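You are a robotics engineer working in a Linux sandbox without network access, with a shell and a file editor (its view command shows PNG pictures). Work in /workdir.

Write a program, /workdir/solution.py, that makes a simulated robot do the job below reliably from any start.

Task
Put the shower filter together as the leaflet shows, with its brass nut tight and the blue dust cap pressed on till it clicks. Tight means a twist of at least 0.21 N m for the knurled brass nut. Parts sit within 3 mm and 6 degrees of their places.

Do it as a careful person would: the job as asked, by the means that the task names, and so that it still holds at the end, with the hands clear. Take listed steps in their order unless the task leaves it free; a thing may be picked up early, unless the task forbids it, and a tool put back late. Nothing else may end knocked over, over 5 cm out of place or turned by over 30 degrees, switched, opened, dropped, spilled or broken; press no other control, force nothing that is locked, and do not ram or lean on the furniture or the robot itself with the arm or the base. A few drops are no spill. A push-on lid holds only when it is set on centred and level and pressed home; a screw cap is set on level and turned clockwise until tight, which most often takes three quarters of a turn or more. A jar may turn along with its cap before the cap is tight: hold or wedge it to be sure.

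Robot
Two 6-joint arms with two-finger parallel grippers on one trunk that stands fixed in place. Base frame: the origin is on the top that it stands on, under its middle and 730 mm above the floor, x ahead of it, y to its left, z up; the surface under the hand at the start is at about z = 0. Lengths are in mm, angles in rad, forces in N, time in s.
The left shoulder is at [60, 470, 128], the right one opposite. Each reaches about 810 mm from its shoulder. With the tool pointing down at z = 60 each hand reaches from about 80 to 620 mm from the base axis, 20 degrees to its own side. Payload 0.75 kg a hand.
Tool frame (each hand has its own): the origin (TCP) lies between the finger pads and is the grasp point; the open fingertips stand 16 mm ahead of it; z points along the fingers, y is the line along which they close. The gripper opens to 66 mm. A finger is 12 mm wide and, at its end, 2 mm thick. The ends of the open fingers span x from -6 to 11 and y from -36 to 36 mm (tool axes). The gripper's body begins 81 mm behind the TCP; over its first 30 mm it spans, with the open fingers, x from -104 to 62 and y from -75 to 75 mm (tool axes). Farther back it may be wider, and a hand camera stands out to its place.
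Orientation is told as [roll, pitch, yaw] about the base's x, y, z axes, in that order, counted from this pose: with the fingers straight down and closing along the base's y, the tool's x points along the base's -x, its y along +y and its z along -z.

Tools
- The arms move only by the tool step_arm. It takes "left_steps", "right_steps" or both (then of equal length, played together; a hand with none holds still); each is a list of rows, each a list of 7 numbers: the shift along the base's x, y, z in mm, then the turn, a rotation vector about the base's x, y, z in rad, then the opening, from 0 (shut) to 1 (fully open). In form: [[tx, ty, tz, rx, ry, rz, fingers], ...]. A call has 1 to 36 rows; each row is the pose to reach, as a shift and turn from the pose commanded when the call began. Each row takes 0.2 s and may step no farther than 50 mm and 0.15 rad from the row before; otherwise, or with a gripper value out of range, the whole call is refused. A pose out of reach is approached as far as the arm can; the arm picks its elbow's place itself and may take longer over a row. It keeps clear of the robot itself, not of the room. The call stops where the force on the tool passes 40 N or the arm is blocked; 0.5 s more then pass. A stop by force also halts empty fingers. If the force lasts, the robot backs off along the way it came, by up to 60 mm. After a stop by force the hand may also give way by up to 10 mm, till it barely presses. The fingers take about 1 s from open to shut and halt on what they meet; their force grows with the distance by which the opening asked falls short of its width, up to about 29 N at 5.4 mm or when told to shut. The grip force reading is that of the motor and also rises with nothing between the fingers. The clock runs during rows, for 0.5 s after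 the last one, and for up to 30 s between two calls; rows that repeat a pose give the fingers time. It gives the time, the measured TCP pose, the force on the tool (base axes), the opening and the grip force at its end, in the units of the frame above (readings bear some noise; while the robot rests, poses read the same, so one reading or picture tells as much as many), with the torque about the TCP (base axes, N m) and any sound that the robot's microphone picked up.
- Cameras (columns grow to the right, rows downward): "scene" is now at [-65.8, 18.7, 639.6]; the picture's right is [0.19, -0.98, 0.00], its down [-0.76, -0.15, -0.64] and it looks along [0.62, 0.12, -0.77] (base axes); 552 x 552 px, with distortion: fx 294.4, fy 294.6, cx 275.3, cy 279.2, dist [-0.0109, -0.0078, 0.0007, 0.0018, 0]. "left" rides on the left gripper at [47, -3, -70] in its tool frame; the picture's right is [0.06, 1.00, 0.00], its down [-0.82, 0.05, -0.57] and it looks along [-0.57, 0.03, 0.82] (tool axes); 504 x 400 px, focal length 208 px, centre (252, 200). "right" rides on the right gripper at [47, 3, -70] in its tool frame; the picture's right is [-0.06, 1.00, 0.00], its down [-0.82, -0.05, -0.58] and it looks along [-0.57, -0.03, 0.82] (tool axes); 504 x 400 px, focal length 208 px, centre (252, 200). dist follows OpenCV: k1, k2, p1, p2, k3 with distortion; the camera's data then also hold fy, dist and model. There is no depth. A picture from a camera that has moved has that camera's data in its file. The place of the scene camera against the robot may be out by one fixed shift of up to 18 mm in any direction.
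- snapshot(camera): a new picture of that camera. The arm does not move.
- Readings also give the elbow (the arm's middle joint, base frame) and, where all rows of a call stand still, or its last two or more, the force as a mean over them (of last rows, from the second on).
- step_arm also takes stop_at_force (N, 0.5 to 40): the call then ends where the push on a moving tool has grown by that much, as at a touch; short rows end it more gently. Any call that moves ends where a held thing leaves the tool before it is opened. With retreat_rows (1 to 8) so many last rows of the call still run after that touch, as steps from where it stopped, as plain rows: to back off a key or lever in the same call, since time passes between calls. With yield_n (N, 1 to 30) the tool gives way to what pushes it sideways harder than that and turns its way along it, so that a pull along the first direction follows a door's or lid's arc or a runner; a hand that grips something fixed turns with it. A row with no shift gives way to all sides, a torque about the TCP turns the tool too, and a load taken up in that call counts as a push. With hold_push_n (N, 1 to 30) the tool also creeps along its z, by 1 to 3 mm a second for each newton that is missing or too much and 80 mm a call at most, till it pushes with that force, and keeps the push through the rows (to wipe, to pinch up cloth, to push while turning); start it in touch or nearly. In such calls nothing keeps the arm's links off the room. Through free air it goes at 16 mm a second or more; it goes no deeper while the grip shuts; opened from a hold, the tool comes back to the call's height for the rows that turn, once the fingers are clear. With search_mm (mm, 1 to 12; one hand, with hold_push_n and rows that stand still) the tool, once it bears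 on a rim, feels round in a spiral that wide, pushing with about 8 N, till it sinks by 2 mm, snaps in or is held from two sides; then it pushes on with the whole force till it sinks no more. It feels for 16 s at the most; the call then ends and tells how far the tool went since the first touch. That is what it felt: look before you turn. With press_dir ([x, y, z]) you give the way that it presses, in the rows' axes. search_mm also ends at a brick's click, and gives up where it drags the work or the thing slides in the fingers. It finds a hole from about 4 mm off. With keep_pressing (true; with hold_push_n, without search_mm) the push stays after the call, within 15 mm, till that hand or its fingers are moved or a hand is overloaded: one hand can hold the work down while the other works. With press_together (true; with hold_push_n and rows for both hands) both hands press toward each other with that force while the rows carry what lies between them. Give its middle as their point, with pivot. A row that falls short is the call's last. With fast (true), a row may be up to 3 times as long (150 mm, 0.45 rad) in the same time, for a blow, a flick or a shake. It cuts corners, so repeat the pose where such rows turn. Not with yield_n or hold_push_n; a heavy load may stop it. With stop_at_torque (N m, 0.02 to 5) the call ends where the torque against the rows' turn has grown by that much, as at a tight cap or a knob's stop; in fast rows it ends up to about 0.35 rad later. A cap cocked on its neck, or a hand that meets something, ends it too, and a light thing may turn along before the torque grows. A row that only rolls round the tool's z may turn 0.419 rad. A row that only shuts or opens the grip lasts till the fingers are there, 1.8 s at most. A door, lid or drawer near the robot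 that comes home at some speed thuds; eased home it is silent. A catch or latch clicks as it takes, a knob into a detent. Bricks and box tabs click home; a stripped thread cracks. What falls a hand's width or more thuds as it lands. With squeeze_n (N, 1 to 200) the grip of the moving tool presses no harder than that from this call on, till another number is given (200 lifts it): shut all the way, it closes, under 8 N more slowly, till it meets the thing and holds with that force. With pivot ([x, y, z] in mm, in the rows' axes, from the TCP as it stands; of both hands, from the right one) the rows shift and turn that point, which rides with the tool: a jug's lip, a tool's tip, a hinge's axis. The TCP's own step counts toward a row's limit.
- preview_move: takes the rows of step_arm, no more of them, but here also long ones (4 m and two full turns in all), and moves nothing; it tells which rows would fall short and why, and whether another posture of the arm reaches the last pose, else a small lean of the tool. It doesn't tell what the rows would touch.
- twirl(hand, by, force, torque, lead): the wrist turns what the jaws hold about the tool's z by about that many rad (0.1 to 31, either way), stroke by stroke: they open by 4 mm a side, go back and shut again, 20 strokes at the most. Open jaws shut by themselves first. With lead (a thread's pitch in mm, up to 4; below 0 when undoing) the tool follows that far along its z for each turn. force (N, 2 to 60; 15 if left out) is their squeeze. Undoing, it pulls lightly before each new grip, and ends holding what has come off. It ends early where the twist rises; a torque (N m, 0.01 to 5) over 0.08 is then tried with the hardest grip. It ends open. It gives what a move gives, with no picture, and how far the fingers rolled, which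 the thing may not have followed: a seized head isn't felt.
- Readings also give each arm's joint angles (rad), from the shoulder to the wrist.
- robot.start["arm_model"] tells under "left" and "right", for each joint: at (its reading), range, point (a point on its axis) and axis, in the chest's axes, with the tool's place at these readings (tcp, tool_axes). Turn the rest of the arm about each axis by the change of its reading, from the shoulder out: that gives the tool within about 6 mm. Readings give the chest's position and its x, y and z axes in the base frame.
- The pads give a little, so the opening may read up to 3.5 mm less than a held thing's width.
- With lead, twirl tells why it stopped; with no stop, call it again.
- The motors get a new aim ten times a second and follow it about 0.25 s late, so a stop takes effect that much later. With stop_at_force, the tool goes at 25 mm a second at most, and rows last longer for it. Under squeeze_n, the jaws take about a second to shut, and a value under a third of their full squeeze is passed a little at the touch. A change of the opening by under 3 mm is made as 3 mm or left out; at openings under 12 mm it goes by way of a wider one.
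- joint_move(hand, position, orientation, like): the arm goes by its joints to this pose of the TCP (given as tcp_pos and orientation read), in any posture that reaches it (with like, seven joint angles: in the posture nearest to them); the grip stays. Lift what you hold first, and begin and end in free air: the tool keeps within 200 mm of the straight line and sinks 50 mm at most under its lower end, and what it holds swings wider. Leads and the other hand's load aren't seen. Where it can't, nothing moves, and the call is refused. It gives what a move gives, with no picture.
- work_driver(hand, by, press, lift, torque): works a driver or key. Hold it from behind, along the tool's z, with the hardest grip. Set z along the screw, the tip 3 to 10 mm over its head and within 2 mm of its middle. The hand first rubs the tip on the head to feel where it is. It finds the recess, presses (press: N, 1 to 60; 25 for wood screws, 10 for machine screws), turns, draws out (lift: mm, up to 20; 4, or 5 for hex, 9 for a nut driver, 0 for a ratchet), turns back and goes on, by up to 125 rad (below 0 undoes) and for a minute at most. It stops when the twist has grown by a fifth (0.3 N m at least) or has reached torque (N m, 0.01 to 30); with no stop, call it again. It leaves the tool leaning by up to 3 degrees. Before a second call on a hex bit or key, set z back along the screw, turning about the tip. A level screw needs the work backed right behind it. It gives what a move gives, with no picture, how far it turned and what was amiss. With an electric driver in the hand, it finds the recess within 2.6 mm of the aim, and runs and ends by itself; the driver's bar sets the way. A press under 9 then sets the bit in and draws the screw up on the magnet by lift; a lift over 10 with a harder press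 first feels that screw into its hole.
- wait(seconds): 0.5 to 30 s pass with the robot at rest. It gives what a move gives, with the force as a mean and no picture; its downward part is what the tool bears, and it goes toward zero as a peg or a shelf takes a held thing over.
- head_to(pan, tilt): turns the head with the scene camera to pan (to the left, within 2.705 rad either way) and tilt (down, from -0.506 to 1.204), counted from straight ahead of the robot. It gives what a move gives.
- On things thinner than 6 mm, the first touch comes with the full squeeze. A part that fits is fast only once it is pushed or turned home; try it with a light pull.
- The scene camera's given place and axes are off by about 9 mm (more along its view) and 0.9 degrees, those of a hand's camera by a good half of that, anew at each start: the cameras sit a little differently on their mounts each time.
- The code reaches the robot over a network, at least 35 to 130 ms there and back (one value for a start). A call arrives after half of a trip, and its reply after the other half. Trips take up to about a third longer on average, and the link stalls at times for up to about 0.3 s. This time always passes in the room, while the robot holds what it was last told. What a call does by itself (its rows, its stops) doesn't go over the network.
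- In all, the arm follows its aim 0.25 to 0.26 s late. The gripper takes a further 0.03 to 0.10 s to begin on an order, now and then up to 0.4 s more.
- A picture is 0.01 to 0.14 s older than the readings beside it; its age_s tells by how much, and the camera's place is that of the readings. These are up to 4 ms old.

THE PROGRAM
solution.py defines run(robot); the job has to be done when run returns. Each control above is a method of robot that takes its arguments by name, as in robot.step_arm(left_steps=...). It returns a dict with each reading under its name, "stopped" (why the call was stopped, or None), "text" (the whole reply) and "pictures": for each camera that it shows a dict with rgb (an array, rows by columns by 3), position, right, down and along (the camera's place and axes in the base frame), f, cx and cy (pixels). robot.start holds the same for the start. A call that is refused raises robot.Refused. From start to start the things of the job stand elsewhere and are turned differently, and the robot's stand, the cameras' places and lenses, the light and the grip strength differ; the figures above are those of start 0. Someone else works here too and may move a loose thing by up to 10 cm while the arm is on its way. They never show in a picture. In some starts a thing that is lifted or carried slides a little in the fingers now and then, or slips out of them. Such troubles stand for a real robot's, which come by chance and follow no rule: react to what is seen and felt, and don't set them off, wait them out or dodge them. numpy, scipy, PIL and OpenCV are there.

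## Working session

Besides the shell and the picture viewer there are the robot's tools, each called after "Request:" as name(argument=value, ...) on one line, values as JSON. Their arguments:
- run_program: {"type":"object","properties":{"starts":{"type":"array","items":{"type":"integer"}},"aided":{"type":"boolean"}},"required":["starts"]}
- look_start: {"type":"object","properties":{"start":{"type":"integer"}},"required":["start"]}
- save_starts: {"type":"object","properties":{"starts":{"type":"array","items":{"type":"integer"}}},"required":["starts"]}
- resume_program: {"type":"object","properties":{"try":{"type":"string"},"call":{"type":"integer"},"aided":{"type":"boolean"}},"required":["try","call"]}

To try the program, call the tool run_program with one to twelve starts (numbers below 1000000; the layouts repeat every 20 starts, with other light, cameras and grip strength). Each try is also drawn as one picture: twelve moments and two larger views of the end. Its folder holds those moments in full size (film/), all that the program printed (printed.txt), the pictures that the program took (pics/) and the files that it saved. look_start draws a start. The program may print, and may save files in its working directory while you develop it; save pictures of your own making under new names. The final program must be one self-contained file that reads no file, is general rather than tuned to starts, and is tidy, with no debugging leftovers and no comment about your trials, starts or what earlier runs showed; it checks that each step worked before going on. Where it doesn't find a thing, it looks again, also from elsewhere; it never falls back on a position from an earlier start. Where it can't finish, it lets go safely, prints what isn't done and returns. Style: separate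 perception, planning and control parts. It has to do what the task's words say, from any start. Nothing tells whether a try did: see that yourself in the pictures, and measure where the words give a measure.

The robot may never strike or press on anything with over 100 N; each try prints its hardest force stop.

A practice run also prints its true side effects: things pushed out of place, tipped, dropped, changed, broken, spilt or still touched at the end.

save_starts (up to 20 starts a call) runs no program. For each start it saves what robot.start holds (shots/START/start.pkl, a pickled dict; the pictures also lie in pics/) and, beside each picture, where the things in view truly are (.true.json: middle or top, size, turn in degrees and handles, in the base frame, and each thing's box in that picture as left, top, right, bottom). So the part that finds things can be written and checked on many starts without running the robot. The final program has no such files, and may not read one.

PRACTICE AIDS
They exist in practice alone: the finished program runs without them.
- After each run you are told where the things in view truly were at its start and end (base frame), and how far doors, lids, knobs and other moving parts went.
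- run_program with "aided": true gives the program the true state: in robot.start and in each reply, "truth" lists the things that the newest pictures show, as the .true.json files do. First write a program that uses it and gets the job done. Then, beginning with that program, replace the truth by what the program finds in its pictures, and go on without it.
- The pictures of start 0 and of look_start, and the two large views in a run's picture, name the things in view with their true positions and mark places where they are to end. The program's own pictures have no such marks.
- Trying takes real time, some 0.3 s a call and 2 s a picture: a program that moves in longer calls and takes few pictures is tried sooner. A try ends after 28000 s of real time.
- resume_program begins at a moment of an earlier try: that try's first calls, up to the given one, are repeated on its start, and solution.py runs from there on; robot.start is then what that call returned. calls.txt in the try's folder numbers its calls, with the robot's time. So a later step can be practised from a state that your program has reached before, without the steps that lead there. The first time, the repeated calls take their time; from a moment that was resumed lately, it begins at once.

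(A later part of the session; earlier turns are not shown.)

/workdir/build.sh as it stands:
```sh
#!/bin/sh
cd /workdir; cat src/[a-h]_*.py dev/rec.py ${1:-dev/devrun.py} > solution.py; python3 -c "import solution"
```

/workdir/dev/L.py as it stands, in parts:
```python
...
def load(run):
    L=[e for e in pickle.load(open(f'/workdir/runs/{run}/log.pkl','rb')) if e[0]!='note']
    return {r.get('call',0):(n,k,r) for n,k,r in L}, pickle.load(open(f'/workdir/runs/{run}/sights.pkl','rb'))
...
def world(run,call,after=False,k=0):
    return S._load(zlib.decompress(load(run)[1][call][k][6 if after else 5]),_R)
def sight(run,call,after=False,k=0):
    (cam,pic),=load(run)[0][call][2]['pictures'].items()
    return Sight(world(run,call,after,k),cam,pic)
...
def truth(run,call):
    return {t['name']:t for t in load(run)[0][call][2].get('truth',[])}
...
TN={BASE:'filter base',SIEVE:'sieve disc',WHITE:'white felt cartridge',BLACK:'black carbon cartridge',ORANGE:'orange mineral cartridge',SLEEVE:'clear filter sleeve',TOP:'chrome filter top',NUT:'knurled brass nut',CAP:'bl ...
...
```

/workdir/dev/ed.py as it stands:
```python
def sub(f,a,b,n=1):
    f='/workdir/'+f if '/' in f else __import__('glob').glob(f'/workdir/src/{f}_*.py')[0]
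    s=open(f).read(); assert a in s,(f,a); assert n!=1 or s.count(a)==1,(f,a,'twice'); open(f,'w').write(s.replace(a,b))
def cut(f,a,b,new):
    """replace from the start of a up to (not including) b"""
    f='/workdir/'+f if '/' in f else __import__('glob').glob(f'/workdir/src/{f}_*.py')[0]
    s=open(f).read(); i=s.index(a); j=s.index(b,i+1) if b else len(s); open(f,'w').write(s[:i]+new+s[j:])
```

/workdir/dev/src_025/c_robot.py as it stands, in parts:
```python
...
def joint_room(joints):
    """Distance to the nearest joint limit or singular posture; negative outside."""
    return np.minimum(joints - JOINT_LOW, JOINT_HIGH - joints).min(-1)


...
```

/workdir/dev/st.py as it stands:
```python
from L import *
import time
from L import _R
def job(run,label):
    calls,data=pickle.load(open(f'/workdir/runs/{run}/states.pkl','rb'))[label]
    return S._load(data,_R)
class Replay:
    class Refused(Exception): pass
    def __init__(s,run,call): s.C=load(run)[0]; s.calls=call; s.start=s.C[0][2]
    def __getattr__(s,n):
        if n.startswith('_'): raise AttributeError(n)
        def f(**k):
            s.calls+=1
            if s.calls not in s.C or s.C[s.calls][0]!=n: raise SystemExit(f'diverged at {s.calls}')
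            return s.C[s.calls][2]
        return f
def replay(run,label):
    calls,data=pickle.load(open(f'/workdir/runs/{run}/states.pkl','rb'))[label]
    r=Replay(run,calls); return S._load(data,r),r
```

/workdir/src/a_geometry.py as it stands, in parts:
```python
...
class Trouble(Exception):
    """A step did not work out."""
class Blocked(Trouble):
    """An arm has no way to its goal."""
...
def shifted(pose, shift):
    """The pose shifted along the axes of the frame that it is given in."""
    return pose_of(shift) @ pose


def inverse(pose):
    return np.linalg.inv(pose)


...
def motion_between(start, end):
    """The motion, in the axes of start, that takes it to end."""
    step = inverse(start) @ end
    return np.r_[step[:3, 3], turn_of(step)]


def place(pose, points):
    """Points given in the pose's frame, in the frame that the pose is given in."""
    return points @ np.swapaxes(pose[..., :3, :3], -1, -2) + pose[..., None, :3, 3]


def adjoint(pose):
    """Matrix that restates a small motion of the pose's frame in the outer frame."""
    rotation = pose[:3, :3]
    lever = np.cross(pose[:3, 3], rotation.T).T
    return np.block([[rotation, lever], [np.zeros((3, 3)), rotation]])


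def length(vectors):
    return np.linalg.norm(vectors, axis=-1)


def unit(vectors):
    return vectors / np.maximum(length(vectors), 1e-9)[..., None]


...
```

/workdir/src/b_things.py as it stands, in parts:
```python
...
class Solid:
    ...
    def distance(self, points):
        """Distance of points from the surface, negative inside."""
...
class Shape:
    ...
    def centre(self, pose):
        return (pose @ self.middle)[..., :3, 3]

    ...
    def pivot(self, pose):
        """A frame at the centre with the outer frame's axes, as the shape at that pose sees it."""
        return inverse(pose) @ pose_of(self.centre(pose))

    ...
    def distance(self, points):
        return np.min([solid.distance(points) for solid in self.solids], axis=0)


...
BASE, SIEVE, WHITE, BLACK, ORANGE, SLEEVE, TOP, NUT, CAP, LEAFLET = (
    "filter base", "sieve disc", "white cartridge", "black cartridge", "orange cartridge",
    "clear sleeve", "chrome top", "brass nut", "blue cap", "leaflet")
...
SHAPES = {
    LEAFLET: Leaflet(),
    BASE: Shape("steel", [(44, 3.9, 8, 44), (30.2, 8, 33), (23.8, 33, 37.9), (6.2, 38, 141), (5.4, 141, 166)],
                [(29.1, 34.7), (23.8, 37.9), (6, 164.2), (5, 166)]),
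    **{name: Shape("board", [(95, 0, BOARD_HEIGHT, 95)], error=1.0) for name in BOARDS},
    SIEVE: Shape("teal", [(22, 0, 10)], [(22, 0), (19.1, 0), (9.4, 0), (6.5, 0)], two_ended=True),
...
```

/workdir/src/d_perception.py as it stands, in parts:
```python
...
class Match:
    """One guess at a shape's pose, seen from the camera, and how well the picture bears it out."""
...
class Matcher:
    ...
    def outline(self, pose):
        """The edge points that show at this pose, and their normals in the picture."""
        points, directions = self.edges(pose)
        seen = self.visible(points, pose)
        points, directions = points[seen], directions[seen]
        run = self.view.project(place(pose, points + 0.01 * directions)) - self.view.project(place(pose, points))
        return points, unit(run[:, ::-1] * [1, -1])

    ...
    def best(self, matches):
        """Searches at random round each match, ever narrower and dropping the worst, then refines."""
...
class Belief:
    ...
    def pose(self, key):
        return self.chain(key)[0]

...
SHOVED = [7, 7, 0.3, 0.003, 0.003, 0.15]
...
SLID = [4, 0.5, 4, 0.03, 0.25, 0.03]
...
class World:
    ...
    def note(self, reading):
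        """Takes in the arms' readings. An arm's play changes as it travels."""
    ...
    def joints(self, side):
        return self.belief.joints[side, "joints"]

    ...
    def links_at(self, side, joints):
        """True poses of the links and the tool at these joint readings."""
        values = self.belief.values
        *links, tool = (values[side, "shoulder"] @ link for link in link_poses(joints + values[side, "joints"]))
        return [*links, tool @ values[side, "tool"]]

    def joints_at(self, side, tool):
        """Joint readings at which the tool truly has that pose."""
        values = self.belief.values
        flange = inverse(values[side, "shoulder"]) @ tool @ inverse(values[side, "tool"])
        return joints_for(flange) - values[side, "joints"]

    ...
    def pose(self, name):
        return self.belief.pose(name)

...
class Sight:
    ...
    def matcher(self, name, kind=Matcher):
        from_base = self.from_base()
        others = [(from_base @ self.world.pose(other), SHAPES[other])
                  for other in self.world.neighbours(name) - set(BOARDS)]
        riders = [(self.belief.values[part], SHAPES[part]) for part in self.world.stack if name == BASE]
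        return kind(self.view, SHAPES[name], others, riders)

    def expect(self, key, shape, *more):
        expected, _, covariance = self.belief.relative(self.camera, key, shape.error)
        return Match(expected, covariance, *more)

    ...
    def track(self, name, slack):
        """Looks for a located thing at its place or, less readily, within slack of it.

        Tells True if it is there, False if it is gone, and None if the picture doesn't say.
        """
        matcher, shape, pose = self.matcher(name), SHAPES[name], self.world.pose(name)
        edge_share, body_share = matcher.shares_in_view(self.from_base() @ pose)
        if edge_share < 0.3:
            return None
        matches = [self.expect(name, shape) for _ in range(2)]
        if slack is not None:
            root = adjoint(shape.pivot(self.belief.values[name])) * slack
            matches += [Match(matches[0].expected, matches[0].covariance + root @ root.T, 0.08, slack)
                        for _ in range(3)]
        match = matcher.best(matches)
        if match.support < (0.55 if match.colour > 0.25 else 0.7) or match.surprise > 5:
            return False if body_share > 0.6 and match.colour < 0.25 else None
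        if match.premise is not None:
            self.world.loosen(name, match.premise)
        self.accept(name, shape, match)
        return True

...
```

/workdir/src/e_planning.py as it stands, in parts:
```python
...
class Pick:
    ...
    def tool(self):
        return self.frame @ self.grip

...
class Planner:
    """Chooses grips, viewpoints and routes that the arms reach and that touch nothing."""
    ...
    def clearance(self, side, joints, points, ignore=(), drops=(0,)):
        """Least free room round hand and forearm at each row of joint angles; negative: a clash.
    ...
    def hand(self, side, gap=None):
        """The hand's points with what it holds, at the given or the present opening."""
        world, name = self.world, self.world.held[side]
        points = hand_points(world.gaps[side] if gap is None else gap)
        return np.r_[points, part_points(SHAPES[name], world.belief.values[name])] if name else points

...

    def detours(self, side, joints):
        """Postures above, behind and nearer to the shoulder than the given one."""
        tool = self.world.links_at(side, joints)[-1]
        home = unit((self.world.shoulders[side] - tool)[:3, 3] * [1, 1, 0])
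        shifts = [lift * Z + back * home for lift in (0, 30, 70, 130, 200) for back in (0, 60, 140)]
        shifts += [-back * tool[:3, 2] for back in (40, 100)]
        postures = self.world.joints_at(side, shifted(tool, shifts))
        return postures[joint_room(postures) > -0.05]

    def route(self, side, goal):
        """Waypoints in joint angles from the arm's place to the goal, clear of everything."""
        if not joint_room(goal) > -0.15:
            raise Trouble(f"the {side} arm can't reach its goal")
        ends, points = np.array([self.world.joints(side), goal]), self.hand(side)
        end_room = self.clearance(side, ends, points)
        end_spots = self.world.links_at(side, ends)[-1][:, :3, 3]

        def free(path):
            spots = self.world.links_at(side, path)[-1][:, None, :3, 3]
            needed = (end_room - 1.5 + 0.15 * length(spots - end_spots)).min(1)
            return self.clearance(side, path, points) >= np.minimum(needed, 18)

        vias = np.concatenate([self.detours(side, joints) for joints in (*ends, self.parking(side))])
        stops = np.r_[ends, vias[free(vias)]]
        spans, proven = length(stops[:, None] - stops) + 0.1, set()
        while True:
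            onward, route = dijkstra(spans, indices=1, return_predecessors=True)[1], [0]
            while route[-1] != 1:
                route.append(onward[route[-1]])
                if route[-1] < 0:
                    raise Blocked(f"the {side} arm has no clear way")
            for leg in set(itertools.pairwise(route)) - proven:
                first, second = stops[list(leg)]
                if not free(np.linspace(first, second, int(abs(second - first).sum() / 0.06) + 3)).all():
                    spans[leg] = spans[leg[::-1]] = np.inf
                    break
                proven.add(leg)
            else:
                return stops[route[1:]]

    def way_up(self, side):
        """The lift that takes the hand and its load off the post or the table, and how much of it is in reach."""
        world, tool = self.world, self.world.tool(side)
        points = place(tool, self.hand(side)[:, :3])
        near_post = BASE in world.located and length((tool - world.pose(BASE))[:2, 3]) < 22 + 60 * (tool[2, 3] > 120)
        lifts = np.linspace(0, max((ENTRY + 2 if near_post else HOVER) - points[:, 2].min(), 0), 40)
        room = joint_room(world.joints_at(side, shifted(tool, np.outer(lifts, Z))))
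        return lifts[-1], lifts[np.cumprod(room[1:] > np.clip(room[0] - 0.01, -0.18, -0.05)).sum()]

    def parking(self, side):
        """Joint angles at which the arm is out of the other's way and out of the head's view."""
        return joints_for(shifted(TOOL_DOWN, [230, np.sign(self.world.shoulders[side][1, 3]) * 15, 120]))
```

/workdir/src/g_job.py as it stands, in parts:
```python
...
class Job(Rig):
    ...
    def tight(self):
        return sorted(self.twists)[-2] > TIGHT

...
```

View /tmp/s.png

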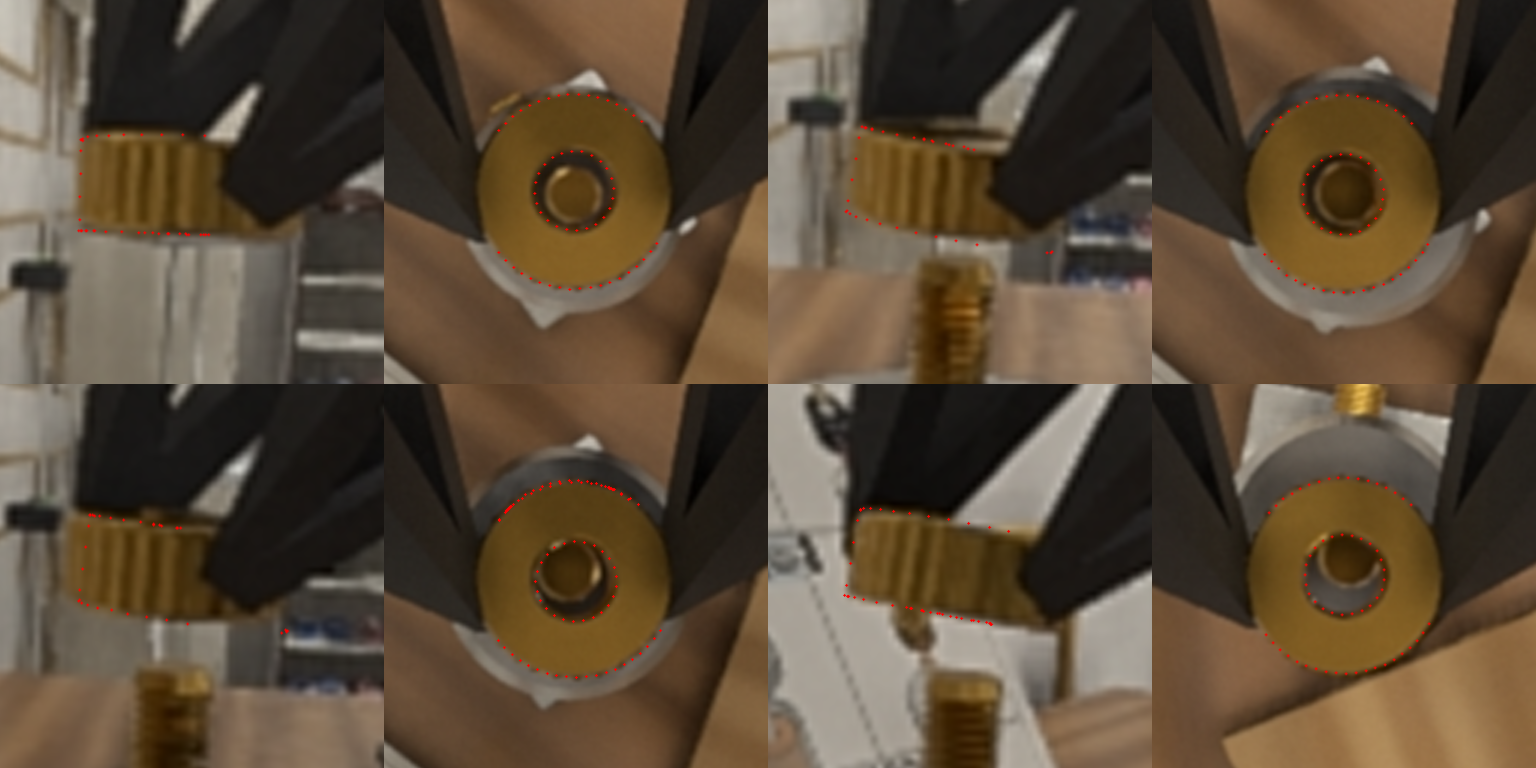

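```bash
cd /workdir/dev && cat > t11.py <<'EOF'
# every look at a held part: worth of the tight and of the slid fit, and their errors against the truth
from st import *
import glob
out=[]
for d in sorted(sum((glob.glob(f'../runs/{p}') for p in sys.argv[2:]),[])):
    run=d[8:];C,Sg=load(run)
    for k in sorted(Sg):
        e=Sg[k][0]
        if e[1]!='review': continue
        w=world(run,k);held=[n for n in w.held.values() if n]
        if not held: continue
        name=held[0];T=truth(run,k).get(TN[name]);w1=world(run,k,1)
        if not T or name not in e[4]: continue
        ch=motion_between(w.belief.values[name]@SHAPES[name].middle,w1.belief.values[name]@SHAPES[name].middle)
        if length(ch[3:5])<0.04 and length(ch[:3])<1.5 and k%6: continue
        s=sight(run,k);sh=SHAPES[name]
        for n in (LEAFLET,BASE):
            if n in s.world.located and n in e[4]: s.track(n,SHOVED if n==BASE else None)
        m=s.matcher(name);tight=m.best([s.expect(name,sh) for _ in range(2)])
        root=adjoint(sh.pivot(s.belief.values[name]))*SLID
        loose=m.best([Match(tight.expected,tight.covariance+root@root.T,0,SLID) for _ in range(3)])
        cam=s.belief.pose(s.camera);tl=lambda p:np.degrees(np.arccos(abs((cam@p)[2,2])))
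        tt=min(T['tilt'],180-T['tilt'])
        out.append((run,k,name,'own' if w.held.get(e[0])==name else 'oth',len(m.outline(tight.pose)[0]),tight.worth,loose.worth,tight.support,loose.support,tl(tight.pose),tl(loose.pose),tt,np.degrees(length(motion_between(tight.pose,loose.pose)[3:5])),length(motion_between(tight.pose@sh.middle,loose.pose@sh.middle)[:3])))
pickle.dump(out,open(sys.argv[1],'wb'))
EOF
(OMP_NUM_THREADS=1 python3 t11.py /tmp/a.pkl '025_*' '026_*' & OMP_NUM_THREADS=1 python3 t11.py /tmp/b.pkl '023_*'; wait); python3 - <<'EOF'
import pickle,numpy as np
O=pickle.load(open('/tmp/a.pkl','rb'))+pickle.load(open('/tmp/b.pkl','rb'))
print(len(O))
for o in sorted(O,key=lambda o:o[5]-o[6]):
    if o[6]-o[5]>0.08: print(o[0][:3]+o[0][9:],o[1],o[2][:12],o[3],o[4],'gain %.2f sup %.2f>%.2f tilt %.0f>%.0f true %d  d %.0fdeg %.1fmm'%(o[6]-o[5],*o[7:]))
EOF
```

```text
654
0237 316 orange cartr own 129 gain 0.72 sup 0.39>0.88 tilt 0>3 true 2  d 3deg 4.0mm
02533 152 orange cartr oth 42 gain 0.67 sup 0.94>0.97 tilt 0>1 true 1  d 1deg 0.6mm
02311 472 clear sleeve own 210 gain 0.65 sup 0.50>0.85 tilt 0>2 true 10  d 2deg 2.4mm
02528 74 white cartri own 124 gain 0.59 sup 0.35>0.81 tilt 8>2 true 1  d 7deg 3.1mm
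02311 478 clear sleeve own 111 gain 0.56 sup 0.57>0.85 tilt 1>7 true 13  d 9deg 9.5mm
0234 320 orange cartr own 129 gain 0.52 sup 0.45>0.90 tilt 3>3 true 3  d 7deg 2.3mm
02311 542 clear sleeve own 239 gain 0.52 sup 0.37>0.63 tilt 2>6 true 5  d 7deg 11.4mm
02534 111 black cartri oth 48 gain 0.51 sup 0.53>0.79 tilt 1>1 true 1  d 1deg 1.8mm
02639 259 brass nut own 61 gain 0.49 sup 0.45>0.84 tilt 6>10 true 2  d 16deg 3.5mm
0237 416 chrome top own 212 gain 0.48 sup 0.41>0.86 tilt 1>1 true 1  d 1deg 3.7mm
0232 167 black cartri own 128 gain 0.46 sup 0.40>0.84 tilt 6>1 true 2  d 6deg 2.6mm
02531 63 white cartri own 126 gain 0.46 sup 0.52>0.82 tilt 5>1 true 1  d 6deg 2.6mm
02317 339 clear sleeve own 225 gain 0.44 sup 0.55>0.72 tilt 2>0 true 1  d 1deg 2.3mm
02311 503 clear sleeve own 261 gain 0.41 sup 0.35>0.73 tilt 1>10 true 5  d 9deg 15.7mm
02639 322 brass nut oth 40 gain 0.40 sup 0.64>0.87 tilt 2>8 true 9  d 6deg 1.9mm
0237 294 black cartri own 125 gain 0.40 sup 0.61>0.88 tilt 4>1 true 1  d 5deg 1.2mm
02311 603 clear sleeve oth 133 gain 0.39 sup 0.61>0.75 tilt 2>3 true 2  d 3deg 4.0mm
02316 223 black cartri own 123 gain 0.39 sup 0.62>0.92 tilt 7>3 true 3  d 6deg 1.7mm
02539 83 white cartri own 142 gain 0.39 sup 0.53>0.83 tilt 6>1 true 1  d 7deg 3.5mm
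02531 152 black cartri own 128 gain 0.38 sup 0.42>0.87 tilt 4>1 true 1  d 6deg 1.7mm
02639 309 brass nut oth 41 gain 0.37 sup 0.50>0.90 tilt 2>11 true 10  d 11deg 2.4mm
02535 172 orange cartr own 128 gain 0.36 sup 0.66>0.92 tilt 3>1 true 1  d 4deg 0.4mm
0232 125 white cartri own 132 gain 0.35 sup 0.50>0.77 tilt 3>4 true 3  d 5deg 2.4mm
0237 356 clear sleeve own 234 gain 0.34 sup 0.48>0.71 tilt 0>2 true 3  d 2deg 3.3mm
02311 604 clear sleeve own 188 gain 0.34 sup 0.47>0.76 tilt 4>2 true 2  d 5deg 7.1mm
02533 272 brass nut own 81 gain 0.33 sup 0.60>0.79 tilt 8>1 true 1  d 8deg 2.8mm
02310 123 white cartri own 144 gain 0.33 sup 0.57>0.82 tilt 3>7 true 6  d 4deg 1.1mm
02311 691 chrome top own 175 gain 0.33 sup 0.69>0.89 tilt 1>2 true 2  d 1deg 1.1mm
02531 62 white cartri oth 53 gain 0.33 sup 0.69>0.90 tilt 1>5 true 1  d 6deg 2.0mm
02539 253 brass nut own 62 gain 0.33 sup 0.77>0.67 tilt 4>4 true 4  d 2deg 1.0mm
02316 48 sieve disc oth 46 gain 0.32 sup 0.73>0.82 tilt 1>13 true 0  d 12deg 4.5mm
02311 422 clear sleeve own 219 gain 0.32 sup 0.57>0.70 tilt 1>2 true 1  d 1deg 3.9mm
02535 230 clear sleeve own 187 gain 0.31 sup 0.64>0.79 tilt 1>1 true 0  d 1deg 1.1mm
02311 492 clear sleeve oth 103 gain 0.30 sup 0.57>0.77 tilt 1>1 true 3  d 1deg 14.1mm
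0234 295 orange cartr oth 52 gain 0.30 sup 0.79>0.98 tilt 2>3 true 1  d 1deg 1.6mm
0235 1653 blue cap oth 29 gain 0.30 sup 0.58>0.77 tilt 3>11 true 3  d 8deg 1.5mm
0235 333 clear sleeve own 197 gain 0.29 sup 0.51>0.70 tilt 2>1 true 1  d 2deg 1.0mm
02311 487 clear sleeve own 250 gain 0.28 sup 0.73>0.72 tilt 4>8 true 9  d 4deg 8.6mm
02533 161 orange cartr own 141 gain 0.28 sup 0.55>0.74 tilt 7>2 true 3  d 6deg 0.6mm
0235 1608 blue cap oth 23 gain 0.27 sup 0.78>0.76 tilt 1>10 true 1  d 10deg 1.4mm
0231 122 white cartri own 131 gain 0.27 sup 0.56>0.80 tilt 3>4 true 4  d 5deg 1.5mm
02530 87 white cartri own 136 gain 0.26 sup 0.46>0.78 tilt 2>4 true 3  d 4deg 1.0mm
02311 544 clear sleeve oth 86 gain 0.26 sup 0.67>0.84 tilt 3>10 true 8  d 8deg 14.2mm
02639 250 brass nut own 74 gain 0.26 sup 0.45>0.79 tilt 9>5 true 3  d 14deg 3.8mm
02316 440 clear sleeve own 227 gain 0.24 sup 0.54>0.70 tilt 1>2 true 2  d 1deg 2.7mm
02529 74 white cartri own 139 gain 0.24 sup 0.58>0.77 tilt 4>3 true 1  d 2deg 1.6mm
02311 253 orange cartr own 144 gain 0.24 sup 0.65>0.89 tilt 5>4 true 4  d 3deg 1.2mm
02317 96 white cartri oth 53 gain 0.24 sup 0.73>0.92 tilt 1>5 true 1  d 5deg 2.8mm
02531 35 sieve disc own 237 gain 0.24 sup 0.49>0.80 tilt 5>1 true 2  d 6deg 3.9mm
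02526 45 sieve disc own 224 gain 0.24 sup 0.49>0.76 tilt 6>4 true 3  d 9deg 3.8mm
0234 319 orange cartr oth 60 gain 0.24 sup 0.78>0.95 tilt 3>4 true 3  d 7deg 4.1mm
02639 265 brass nut oth 40 gain 0.23 sup 0.57>0.89 tilt 2>11 true 10  d 10deg 2.2mm
02312 44 sieve disc oth 47 gain 0.22 sup 0.71>0.88 tilt 1>3 true 4  d 3deg 1.2mm
02529 65 white cartri own 139 gain 0.22 sup 0.85>0.80 tilt 2>5 true 2  d 3deg 1.1mm
02318 118 white cartri own 147 gain 0.22 sup 0.64>0.75 tilt 2>7 true 5  d 6deg 1.4mm
02529 300 clear sleeve own 228 gain 0.22 sup 0.58>0.80 tilt 2>1 true 1  d 2deg 1.8mm
02311 545 clear sleeve own 246 gain 0.22 sup 0.37>0.59 tilt 4>5 true 8  d 2deg 10.8mm
02318 336 chrome top own 178 gain 0.21 sup 0.72>0.88 tilt 4>2 true 2  d 2deg 1.5mm
02529 77 white cartri own 139 gain 0.21 sup 0.80>0.78 tilt 2>1 true 2  d 3deg 1.4mm
02530 73 white cartri own 136 gain 0.21 sup 0.50>0.77 tilt 2>1 true 1  d 4deg 1.5mm
02316 220 black cartri own 126 gain 0.20 sup 0.86>0.92 tilt 3>3 true 3  d 1deg 0.5mm
0232 268 clear sleeve own 273 gain 0.20 sup 0.63>0.78 tilt 5>3 true 5  d 3deg 1.1mm
02639 293 brass nut oth 38 gain 0.20 sup 0.74>0.69 tilt 0>5 true 3  d 5deg 3.2mm
02531 131 white cartri own 129 gain 0.20 sup 0.58>0.81 tilt 2>3 true 2  d 5deg 1.4mm
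0235 1572 blue cap oth 27 gain 0.20 sup 0.85>0.85 tilt 4>10 true 6  d 6deg 1.0mm
02528 55 sieve disc oth 78 gain 0.20 sup 0.72>0.89 tilt 1>4 true 4  d 3deg 1.1mm
02312 190 clear sleeve own 228 gain 0.19 sup 0.56>0.74 tilt 2>2 true 3  d 1deg 1.1mm
02311 256 orange cartr own 138 gain 0.19 sup 0.83>0.89 tilt 4>4 true 4  d 0deg 0.3mm
02316 274 black cartri own 127 gain 0.19 sup 0.92>0.96 tilt 3>3 true 2  d 0deg 0.4mm
02316 66 sieve disc oth 75 gain 0.19 sup 0.66>0.77 tilt 2>10 true 3  d 8deg 3.0mm
02531 268 chrome top own 172 gain 0.19 sup 0.73>0.90 tilt 2>1 true 1  d 2deg 0.6mm
0235 1554 blue cap oth 26 gain 0.19 sup 0.84>0.84 tilt 4>11 true 5  d 7deg 1.1mm
02520 57 sieve disc own 225 gain 0.19 sup 0.56>0.83 tilt 5>4 true 3  d 7deg 2.2mm
0232 258 clear sleeve oth 90 gain 0.19 sup 0.79>0.84 tilt 4>5 true 5  d 1deg 0.8mm
0235 1563 blue cap oth 26 gain 0.18 sup 0.79>0.86 tilt 4>11 true 6  d 7deg 1.0mm
02530 38 sieve disc oth 80 gain 0.18 sup 0.78>0.91 tilt 1>2 true 1  d 3deg 1.0mm
0234 305 orange cartr own 129 gain 0.18 sup 0.77>0.89 tilt 1>3 true 3  d 2deg 0.2mm
02535 46 sieve disc oth 83 gain 0.18 sup 0.85>0.89 tilt 4>5 true 2  d 1deg 0.6mm
02535 171 orange cartr oth 73 gain 0.18 sup 0.69>0.77 tilt 0>5 true 1  d 6deg 1.3mm
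0232 251 clear sleeve own 263 gain 0.18 sup 0.56>0.77 tilt 1>1 true 4  d 1deg 2.9mm
02312 324 brass nut oth 32 gain 0.18 sup 0.82>0.90 tilt 1>4 true 2  d 3deg 0.8mm
02526 44 sieve disc oth 48 gain 0.18 sup 0.88>0.97 tilt 2>6 true 4  d 4deg 2.1mm
02531 280 chrome top own 171 gain 0.17 sup 0.87>0.90 tilt 0>0 true 0  d 0deg 0.4mm
0235 1491 blue cap oth 25 gain 0.17 sup 0.75>0.78 tilt 3>5 true 4  d 2deg 0.5mm
02316 416 orange cartr own 125 gain 0.17 sup 0.75>0.91 tilt 1>1 true 1  d 1deg 1.0mm
02520 56 sieve disc oth 79 gain 0.17 sup 0.85>0.94 tilt 4>5 true 3  d 1deg 4.1mm
0235 1461 blue cap oth 25 gain 0.17 sup 0.67>0.71 tilt 1>6 true 3  d 6deg 1.0mm
02318 354 brass nut oth 28 gain 0.17 sup 0.62>0.71 tilt 1>4 true 3  d 4deg 0.8mm
0235 1545 blue cap oth 26 gain 0.17 sup 0.85>0.79 tilt 4>11 true 5  d 8deg 1.2mm
02317 102 white cartri own 120 gain 0.17 sup 0.81>0.88 tilt 1>1 true 1  d 2deg 0.7mm
0232 320 clear sleeve own 248 gain 0.17 sup 0.59>0.55 tilt 2>4 true 1  d 3deg 2.6mm
0235 1611 blue cap oth 23 gain 0.17 sup 0.68>0.76 tilt 0>10 true 2  d 10deg 2.3mm
02529 64 white cartri oth 32 gain 0.17 sup 0.78>0.79 tilt 1>1 true 2  d 1deg 1.3mm
02539 162 clear sleeve oth 101 gain 0.17 sup 0.61>0.75 tilt 1>2 true 1  d 2deg 1.0mm
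0232 36 sieve disc oth 103 gain 0.16 sup 0.60>0.81 tilt 0>6 true 2  d 6deg 2.5mm
02312 629 blue cap oth 27 gain 0.16 sup 0.79>0.87 tilt 1>2 true 2  d 1deg 0.4mm
02312 68 white cartri own 91 gain 0.16 sup 0.80>0.90 tilt 1>3 true 2  d 4deg 2.3mm
02535 47 sieve disc own 240 gain 0.16 sup 0.56>0.79 tilt 4>4 true 2  d 7deg 2.7mm
02526 736 blue cap oth 25 gain 0.16 sup 0.73>0.87 tilt 1>7 true 6  d 7deg 1.1mm
02520 37 sieve disc oth 42 gain 0.16 sup 0.95>0.98 tilt 0>1 true 1  d 1deg 1.0mm
0232 277 clear sleeve own 267 gain 0.16 sup 0.58>0.64 tilt 5>6 true 5  d 1deg 0.6mm
02531 246 clear sleeve own 206 gain 0.16 sup 0.58>0.70 tilt 1>1 true 1  d 1deg 0.7mm
02526 117 black cartri oth 30 gain 0.16 sup 0.76>0.85 tilt 1>2 true 2  d 1deg 1.9mm
02531 44 sieve disc own 209 gain 0.16 sup 0.58>0.82 tilt 4>1 true 1  d 5deg 1.3mm
0235 1515 blue cap oth 26 gain 0.16 sup 0.84>0.84 tilt 2>4 true 4  d 2deg 0.3mm
02526 378 clear sleeve own 210 gain 0.16 sup 0.64>0.78 tilt 1>1 true 1  d 0deg 0.9mm
02530 48 sieve disc own 216 gain 0.15 sup 0.51>0.79 tilt 5>4 true 4  d 6deg 3.3mm
02526 723 blue cap oth 21 gain 0.15 sup 0.75>0.92 tilt 1>5 true 3  d 4deg 1.0mm
02311 1035 blue cap oth 24 gain 0.15 sup 0.86>0.85 tilt 5>10 true 4  d 5deg 0.8mm
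02531 130 white cartri oth 31 gain 0.15 sup 0.90>0.87 tilt 1>3 true 2  d 4deg 1.2mm
02526 384 clear sleeve own 210 gain 0.15 sup 0.63>0.75 tilt 1>2 true 1  d 0deg 0.9mm
02531 111 white cartri own 128 gain 0.15 sup 0.70>0.80 tilt 1>2 true 1  d 1deg 0.5mm
02526 108 black cartri oth 54 gain 0.14 sup 0.85>0.91 tilt 0>1 true 1  d 0deg 2.5mm
02317 342 clear sleeve own 220 gain 0.14 sup 0.68>0.69 tilt 0>1 true 1  d 1deg 0.7mm
02528 56 sieve disc own 228 gain 0.14 sup 0.55>0.80 tilt 4>4 true 4  d 6deg 1.9mm
02535 43 sieve disc oth 76 gain 0.14 sup 0.91>0.94 tilt 1>2 true 1  d 1deg 0.6mm
0233 426 chrome top oth 93 gain 0.14 sup 0.74>0.70 tilt 1>2 true 1  d 3deg 4.7mm
0231 194 black cartri own 129 gain 0.14 sup 0.74>0.85 tilt 2>3 true 3  d 1deg 0.1mm
0235 1605 blue cap oth 22 gain 0.14 sup 0.75>0.81 tilt 1>1 true 0  d 2deg 0.7mm
02526 66 white cartri oth 34 gain 0.14 sup 0.82>0.96 tilt 1>2 true 1  d 2deg 0.6mm
02639 281 brass nut own 60 gain 0.14 sup 0.64>0.83 tilt 5>7 true 1  d 11deg 3.4mm
02317 36 sieve disc oth 96 gain 0.14 sup 0.70>0.82 tilt 0>6 true 1  d 6deg 1.6mm
02317 338 clear sleeve oth 127 gain 0.14 sup 0.62>0.64 tilt 4>1 true 1  d 3deg 3.2mm
0232 73 sieve disc own 245 gain 0.14 sup 0.69>0.81 tilt 2>1 true 1  d 2deg 1.6mm
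02526 270 clear sleeve oth 122 gain 0.13 sup 0.63>0.74 tilt 3>3 true 0  d 1deg 0.9mm
02317 49 sieve disc own 227 gain 0.13 sup 0.73>0.85 tilt 2>5 true 4  d 3deg 0.7mm
02639 249 brass nut oth 37 gain 0.13 sup 0.70>0.80 tilt 2>8 true 3  d 6deg 1.3mm
02533 204 clear sleeve own 202 gain 0.13 sup 0.72>0.76 tilt 1>0 true 1  d 0deg 0.1mm
02639 258 brass nut oth 35 gain 0.13 sup 0.85>0.86 tilt 5>6 true 2  d 1deg 3.0mm
0235 1451 blue cap oth 29 gain 0.13 sup 0.88>0.94 tilt 0>3 true 0  d 4deg 0.5mm
02529 294 clear sleeve own 228 gain 0.13 sup 0.71>0.76 tilt 0>1 true 1  d 0deg 0.9mm
02539 262 brass nut own 60 gain 0.13 sup 0.63>0.79 tilt 4>11 true 4  d 11deg 2.3mm
02317 408 chrome top oth 102 gain 0.13 sup 0.77>0.80 tilt 3>1 true 3  d 2deg 0.6mm
02531 224 clear sleeve oth 109 gain 0.13 sup 0.79>0.87 tilt 1>0 true 1  d 1deg 0.8mm
0232 406 brass nut own 93 gain 0.12 sup 0.76>0.82 tilt 2>3 true 2  d 1deg 0.6mm
02311 143 white cartri oth 55 gain 0.12 sup 0.90>0.93 tilt 0>1 true 2  d 0deg 1.2mm
02526 186 clear sleeve oth 111 gain 0.12 sup 0.81>0.91 tilt 1>0 true 1  d 1deg 1.4mm
02531 34 sieve disc oth 81 gain 0.12 sup 0.72>0.91 tilt 1>5 true 2  d 6deg 2.4mm
0237 258 white cartri oth 32 gain 0.12 sup 0.88>0.91 tilt 0>1 true 1  d 1deg 0.6mm
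02520 102 white cartri oth 20 gain 0.12 sup 0.83>0.81 tilt 2>3 true 1  d 4deg 1.8mm
02520 46 sieve disc oth 74 gain 0.12 sup 0.82>0.91 tilt 1>1 true 1  d 2deg 1.3mm
02534 94 white cartri own 130 gain 0.12 sup 0.78>0.79 tilt 5>8 true 6  d 3deg 0.8mm
0235 1530 blue cap oth 27 gain 0.12 sup 0.82>0.89 tilt 3>5 true 5  d 1deg 0.2mm
0233 774 blue cap oth 13 gain 0.12 sup 0.75>0.87 tilt 1>11 true 2  d 11deg 0.5mm
0231 48 sieve disc oth 51 gain 0.12 sup 0.90>0.94 tilt 1>2 true 4  d 2deg 1.5mm
02312 694 blue cap oth 23 gain 0.12 sup 0.67>0.67 tilt 3>7 true 4  d 4deg 0.5mm
02526 156 orange cartr oth 41 gain 0.12 sup 0.81>0.91 tilt 1>1 true 1  d 1deg 3.0mm
0233 156 white cartri oth 37 gain 0.12 sup 0.84>0.88 tilt 2>3 true 1  d 1deg 2.9mm
02533 54 sieve disc oth 69 gain 0.12 sup 0.99>0.99 tilt 3>1 true 2  d 2deg 0.8mm
02529 354 chrome top oth 67 gain 0.11 sup 0.87>0.91 tilt 4>4 true 2  d 1deg 0.4mm
02312 636 blue cap oth 21 gain 0.11 sup 0.70>0.81 tilt 1>2 true 2  d 1deg 1.4mm
0235 1581 blue cap oth 24 gain 0.11 sup 0.83>0.80 tilt 3>6 true 5  d 3deg 0.7mm
02529 315 clear sleeve oth 102 gain 0.11 sup 0.73>0.84 tilt 1>4 true 3  d 4deg 1.7mm
02539 252 brass nut oth 35 gain 0.11 sup 0.85>0.82 tilt 3>3 true 4  d 1deg 3.3mm
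0235 1476 blue cap oth 27 gain 0.11 sup 0.85>0.84 tilt 1>3 true 3  d 2deg 0.2mm
02530 143 orange cartr own 141 gain 0.11 sup 0.79>0.91 tilt 2>0 true 0  d 3deg 0.4mm
0234 576 brass nut own 95 gain 0.11 sup 0.73>0.80 tilt 1>3 true 3  d 2deg 0.1mm
0233 228 white cartri oth 30 gain 0.11 sup 0.79>0.84 tilt 1>3 true 1  d 2deg 1.8mm
0231 193 black cartri oth 59 gain 0.11 sup 0.83>0.92 tilt 1>3 true 3  d 2deg 2.9mm
02529 107 black cartri oth 34 gain 0.11 sup 0.80>0.95 tilt 0>3 true 2  d 2deg 1.2mm
02526 724 blue cap own 46 gain 0.11 sup 0.61>0.63 tilt 4>9 true 3  d 7deg 3.3mm
02639 280 brass nut oth 44 gain 0.11 sup 0.81>0.80 tilt 1>5 true 1  d 6deg 2.5mm
02533 271 brass nut oth 35 gain 0.11 sup 0.78>0.80 tilt 1>1 true 1  d 2deg 3.6mm
02539 82 white cartri oth 33 gain 0.11 sup 0.78>0.83 tilt 1>6 true 1  d 7deg 3.4mm
0234 888 blue cap own 61 gain 0.11 sup 0.75>0.89 tilt 2>1 true 0  d 1deg 1.1mm
02317 87 white cartri oth 50 gain 0.11 sup 0.93>0.96 tilt 4>4 true 2  d 0deg 1.5mm
02312 198 clear sleeve oth 114 gain 0.11 sup 0.72>0.71 tilt 1>3 true 1  d 2deg 1.3mm
0232 199 black cartri oth 53 gain 0.11 sup 0.83>0.80 tilt 2>6 true 2  d 8deg 3.0mm
02531 323 brass nut own 89 gain 0.11 sup 0.78>0.86 tilt 1>0 true 0  d 1deg 0.9mm
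02531 151 black cartri oth 54 gain 0.10 sup 0.64>0.81 tilt 1>4 true 1  d 5deg 0.9mm
02316 222 black cartri oth 44 gain 0.10 sup 0.64>0.72 tilt 7>9 true 3  d 2deg 0.5mm
02533 160 orange cartr oth 46 gain 0.10 sup 0.76>0.79 tilt 5>7 true 3  d 2deg 1.1mm
02526 713 blue cap oth 25 gain 0.10 sup 0.82>0.92 tilt 2>3 true 1  d 4deg 1.1mm
02529 73 white cartri oth 29 gain 0.10 sup 0.86>0.89 tilt 1>4 true 1  d 3deg 1.0mm
0235 1602 blue cap oth 23 gain 0.10 sup 0.86>0.71 tilt 1>9 true 1  d 10deg 1.2mm
02311 1002 blue cap oth 19 gain 0.10 sup 0.67>0.69 tilt 2>13 true 2  d 12deg 1.5mm
02312 144 orange cartr own 134 gain 0.10 sup 0.73>0.84 tilt 2>3 true 3  d 1deg 0.8mm
02530 47 sieve disc oth 65 gain 0.10 sup 0.66>0.72 tilt 3>5 true 4  d 2deg 2.5mm
0231 240 orange cartr own 134 gain 0.10 sup 0.73>0.86 tilt 0>1 true 1  d 1deg 0.4mm
02639 316 brass nut own 62 gain 0.10 sup 0.68>0.82 tilt 1>10 true 1  d 11deg 2.5mm
0235 1662 blue cap oth 28 gain 0.10 sup 0.66>0.78 tilt 3>11 true 4  d 8deg 1.3mm
0235 1593 blue cap oth 25 gain 0.10 sup 0.62>0.79 tilt 1>3 true 1  d 4deg 1.4mm
0235 417 brass nut own 80 gain 0.10 sup 0.78>0.86 tilt 3>4 true 4  d 2deg 0.2mm
02531 114 white cartri own 127 gain 0.10 sup 0.77>0.81 tilt 1>1 true 1  d 1deg 0.2mm
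02531 267 chrome top oth 92 gain 0.10 sup 0.66>0.71 tilt 1>2 true 1  d 3deg 1.2mm
02312 645 blue cap oth 19 gain 0.10 sup 0.71>0.75 tilt 0>4 true 2  d 4deg 0.7mm
02311 463 clear sleeve own 184 gain 0.10 sup 0.66>0.68 tilt 2>2 true 1  d 1deg 0.7mm
0231 678 blue cap own 59 gain 0.10 sup 0.75>0.91 tilt 2>2 true 0  d 0deg 1.8mm
02528 73 white cartri oth 40 gain 0.10 sup 0.84>0.90 tilt 0>1 true 1  d 1deg 0.4mm
02316 72 sieve disc oth 75 gain 0.09 sup 0.73>0.85 tilt 3>11 true 3  d 9deg 3.0mm
02639 303 brass nut own 92 gain 0.09 sup 0.54>0.65 tilt 8>7 true 5  d 15deg 2.8mm
02526 213 clear sleeve oth 131 gain 0.09 sup 0.91>0.91 tilt 1>0 true 1  d 0deg 0.4mm
02539 132 orange cartr oth 32 gain 0.09 sup 0.78>0.75 tilt 1>3 true 1  d 2deg 0.9mm
0232 276 clear sleeve oth 92 gain 0.09 sup 0.78>0.80 tilt 5>5 true 5  d 0deg 0.3mm
02318 288 clear sleeve own 208 gain 0.09 sup 0.74>0.78 tilt 2>2 true 1  d 0deg 0.2mm
02318 276 clear sleeve own 210 gain 0.09 sup 0.76>0.80 tilt 2>2 true 2  d 0deg 0.2mm
02318 552 blue cap own 53 gain 0.09 sup 0.81>0.87 tilt 1>26 true 0  d 27deg 5.2mm
0234 594 brass nut own 95 gain 0.09 sup 0.73>0.82 tilt 2>4 true 4  d 2deg 0.2mm
0235 1464 blue cap oth 23 gain 0.09 sup 0.71>0.71 tilt 1>4 true 2  d 3deg 0.6mm
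0232 179 black cartri own 131 gain 0.09 sup 0.83>0.88 tilt 1>2 true 2  d 2deg 0.2mm
02312 180 clear sleeve oth 116 gain 0.09 sup 0.80>0.82 tilt 1>2 true 3  d 1deg 0.6mm
02311 1044 blue cap oth 23 gain 0.09 sup 0.78>0.81 tilt 3>3 true 3  d 1deg 0.4mm
02310 90 sieve disc own 257 gain 0.09 sup 0.71>0.82 tilt 4>1 true 1  d 3deg 1.0mm
02312 668 blue cap oth 21 gain 0.08 sup 0.72>0.72 tilt 1>5 true 3  d 4deg 0.5mm
0232 402 brass nut oth 37 gain 0.08 sup 0.71>0.77 tilt 0>2 true 1  d 2deg 1.0mm
02528 117 black cartri own 93 gain 0.08 sup 0.86>0.90 tilt 2>1 true 2  d 3deg 1.3mm
0232 72 sieve disc oth 109 gain 0.08 sup 0.82>0.86 tilt 2>6 true 1  d 4deg 0.8mm
02311 117 white cartri own 129 gain 0.08 sup 0.79>0.86 tilt 2>1 true 1  d 2deg 0.5mm
02535 75 white cartri oth 42 gain 0.08 sup 0.94>0.94 tilt 2>3 true 2  d 0deg 0.3mm
02529 288 clear sleeve oth 94 gain 0.08 sup 0.88>0.94 tilt 0>2 true 0  d 1deg 1.0mm
02535 44 sieve disc own 238 gain 0.08 sup 0.65>0.77 tilt 2>2 true 1  d 3deg 1.4mm
0235 1536 blue cap oth 29 gain 0.08 sup 0.82>0.86 tilt 5>11 true 5  d 6deg 0.9mm
02526 118 black cartri own 141 gain 0.08 sup 0.75>0.83 tilt 2>2 true 2  d 1deg 0.7mm
02311 252 orange cartr oth 56 gain 0.08 sup 0.67>0.83 tilt 5>5 true 4  d 2deg 0.4mm
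0237 194 white cartri oth 41 gain 0.08 sup 0.70>0.79 tilt 2>2 true 3  d 1deg 2.3mm
02310 89 sieve disc oth 68 gain 0.08 sup 0.93>0.96 tilt 4>4 true 1  d 0deg 0.5mm
02312 108 black cartri own 136 gain 0.08 sup 0.80>0.87 tilt 3>3 true 4  d 1deg 0.4mm
02311 1053 blue cap oth 21 gain 0.08 sup 0.71>0.71 tilt 2>3 true 2  d 1deg 0.1mm
02312 164 clear sleeve own 229 gain 0.08 sup 0.58>0.66 tilt 0>2 true 3  d 2deg 1.3mm
```

```bash
cd /workdir/dev && python3 - <<'EOF'
from ed import *
sub('d','''            matches += [Match(matches[0].expected, matches[0].covariance + root @ root.T, 0.08, slack)
                        for _ in range(3)]''','''            doubt = 0.05 + 14 / len(matcher.outline(matches[0].expected)[0])     # few edges fit by chance
            matches += [Match(matches[0].expected, matches[0].covariance + root @ root.T, doubt, slack)
                        for _ in range(3)]''')
EOF
../build.sh; cat > t12.py <<'EOF'
from st import *
run='026_start39';C,Sg=load(run)
w=world(run,max(Sg),1);p=Planner(w);side='right'
for k in (505,509):
    w.note(C[k][2]);q=w.joints(side);pts=p.hand(side)
    print(k,'gap',w.gaps,'q',q,'clear',p.clearance(side,q[None],pts),'tool z',w.tool(side)[:3,2],w.tool(side)[:3,3],'base',w.centre(BASE))
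    D=p.detours(side,q);print(len(D),p.clearance(side,D,pts).round())
    for d in D[-4:]: print(w.links_at(side,d)[-1][:3,3],p.clearance(side,np.linspace(q,d,8),pts).round(1))
    for n in w.located: print('  ',n,(SHAPES[n].distance(place(inverse(w.pose(n))@w.tool(side),pts[:,:3]))-pts[:,3]).min().round(1),end='')
    print()
print(C[499][2]['right_tcp_pos'])
EOF
OMP_NUM_THREADS=1 python3 t12.py
```

```text
505 gap {'left': 42.1, 'right': 12.2} q [ 1.5   0.71  1.47 -1.22  0.81  1.81] clear [5.2] tool z [ 0.7   0.35 -0.62] [246.77  83.15  28.77] base [292.4  111.2    6.12]
17 [  5.   3.  13.  11.   3.  40.  11.   3.  40.  12.   3.  40.  12.   3.  40. -17. -53.]
[227.59  26.3  228.77] [ 5.2  9.   6.   3.2  0.8 -0.4 -0.   2.6]
[202.01 -49.5  228.77] [ 5.2  3.7 -2.5 -5.1 -2.4  6.4 20.9 40. ]
[218.63  69.    53.42] [  5.2   7.5   3.3  -0.9  -5.1  -9.2 -13.2 -17.1]
[176.42  47.77  90.4 ] [  5.2   0.8  -9.9 -20.3 -30.2 -39.3 -46.9 -52.5]
   other board 101.2   white cartridge 29.4   clear sleeve 16.9   filter base 5.2   board 72.9   black cartridge 41.5   chrome top 43.9   brass nut 50.8   blue cap 227.0   orange cartridge 53.1   sieve disc 25.2   leaflet 142.2
509 gap {'left': 42.1, 'right': 12.2} q [ 1.5   0.64  1.46 -1.14  0.85  1.68] clear [11.99] tool z [ 0.7   0.34 -0.63] [246.8   78.92  60.62] base [292.4  111.2    6.12]
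17 [ 12.   3.  41.  12.   3.  41.  12.   3.  41.  12.   3.  41.  12.   3.  41. -17. -52.]
[227.48  22.12 260.62] [12.   9.2  6.3  3.5  1.3  0.1  0.6  3.4]
[201.72 -53.62 260.62] [12.   4.  -2.  -4.3 -1.3  7.7 22.1 40.7]
[218.72  65.36  85.67] [ 12.    7.7   3.5  -0.6  -4.7  -8.8 -12.7 -16.6]
[176.61  45.01 123.25] [ 12.    1.1  -9.5 -19.9 -29.7 -38.7 -46.4 -52.2]
   other board 120.5   white cartridge 19.4   clear sleeve 13.4   filter base 21.4   board 92.8   black cartridge 27.9   chrome top 47.6   brass nut 66.0   blue cap 234.6   orange cartridge 39.2   sieve disc 19.9   leaflet 149.5
[239.9, 103.3, 26.8]
```

```bash
cd /workdir/dev && python3 - <<'EOF'
from ed import *
cut('e','    def detours(self, side, joints):','    def way_up','''    def detours(self, side, joints):
        """Postures above, behind, beside and nearer to the shoulder than the given one."""
        tool = self.world.links_at(side, joints)[-1]
        home = unit((self.world.shoulders[side] - tool)[:3, 3] * [1, 1, 0])
        shifts = [lift * Z + back * home for lift in (0, 30, 70, 130, 200) for back in (0, 60, 140)]
        shifts += [lift * Z + aside * np.cross(Z, home) for lift in (20, 160) for aside in (-50, 50)]
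        shifts += [-back * tool[:3, 2] for back in (40, 100)]
        postures = self.world.joints_at(side, shifted(tool, shifts))
        return postures[joint_room(postures) > -0.05]

    def route(self, side, goal):
        """Waypoints in joint angles from the arm's place to the goal, with as much room as can be had."""
        if not joint_room(goal) > -0.15:
            raise Trouble(f"the {side} arm can't reach its goal")
        for margin in (18, 9, 3):
            waypoints = self.route_with(margin, side, goal)
            if waypoints is not None:
                return waypoints
        raise Blocked(f"the {side} arm has no clear way")

    def route_with(self, margin, side, goal):
        """The shortest route that keeps that margin once it is away from its ends, or None."""
        ends, points = np.array([self.world.joints(side), goal]), self.hand(side)
        end_room = self.clearance(side, ends, points)
        end_spots = self.world.links_at(side, ends)[-1][:, :3, 3]

        def free(path):
            spots = self.world.links_at(side, path)[-1][:, None, :3, 3]
            needed = (end_room - 1.5 + margin / 120 * length(spots - end_spots)).min(1)
            return self.clearance(side, path, points) >= np.minimum(needed, margin)

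        vias = np.concatenate([self.detours(side, joints) for joints in (*ends, self.parking(side))])
        stops = np.r_[ends, vias[free(vias)]]
        spans, proven = length(stops[:, None] - stops) + 0.1, set()
        while True:
            onward, route = dijkstra(spans, indices=1, return_predecessors=True)[1], [0]
            while route[-1] != 1:
                route.append(onward[route[-1]])
                if route[-1] < 0:
                    return None
            for leg in set(itertools.pairwise(route)) - proven:
                first, second = stops[list(leg)]
                if not free(np.linspace(first, second, int(abs(second - first).sum() / 0.06) + 3)).all():
                    spans[leg] = spans[leg[::-1]] = np.inf
                    break
                proven.add(leg)
            else:
                return stops[route[1:]]

''')
EOF
../build.sh; cat > t12.py <<'EOF'
from st import *
run='026_start39';C,Sg=load(run)
w=world(run,max(Sg),1);p=Planner(w);side='right'
for k in (505,509):
    w.note(C[k][2]);t=time.time()
    for m in (18,9,3):
        r=p.route_with(m,side,p.parking(side));print(k,m,None if r is None else [w.links_at(side,q)[-1][:3,3].round() for q in r],round(time.time()-t,1))
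EOF
OMP_NUM_THREADS=1 python3 t12.py; grep -h "no clear way" ../runs/02[35]*/trace.txt | wc -l
```

```text
505 18 None 1.7
505 9 [array([247.,  83.,  99.]), array([247.,  83., 159.]), array([ 293., -483.,  249.])] 2.1
505 3 [array([247.,  83.,  59.]), array([ 293., -483.,  249.])] 2.2
509 18 None 1.1
509 9 [array([ 293., -483.,  249.])] 1.1
509 3 [array([ 293., -483.,  249.])] 1.2
2
```

```bash
cd /workdir && ./build.sh dev/droprun.py && cp -r src dev/src_027
```

```text
(no output)
```

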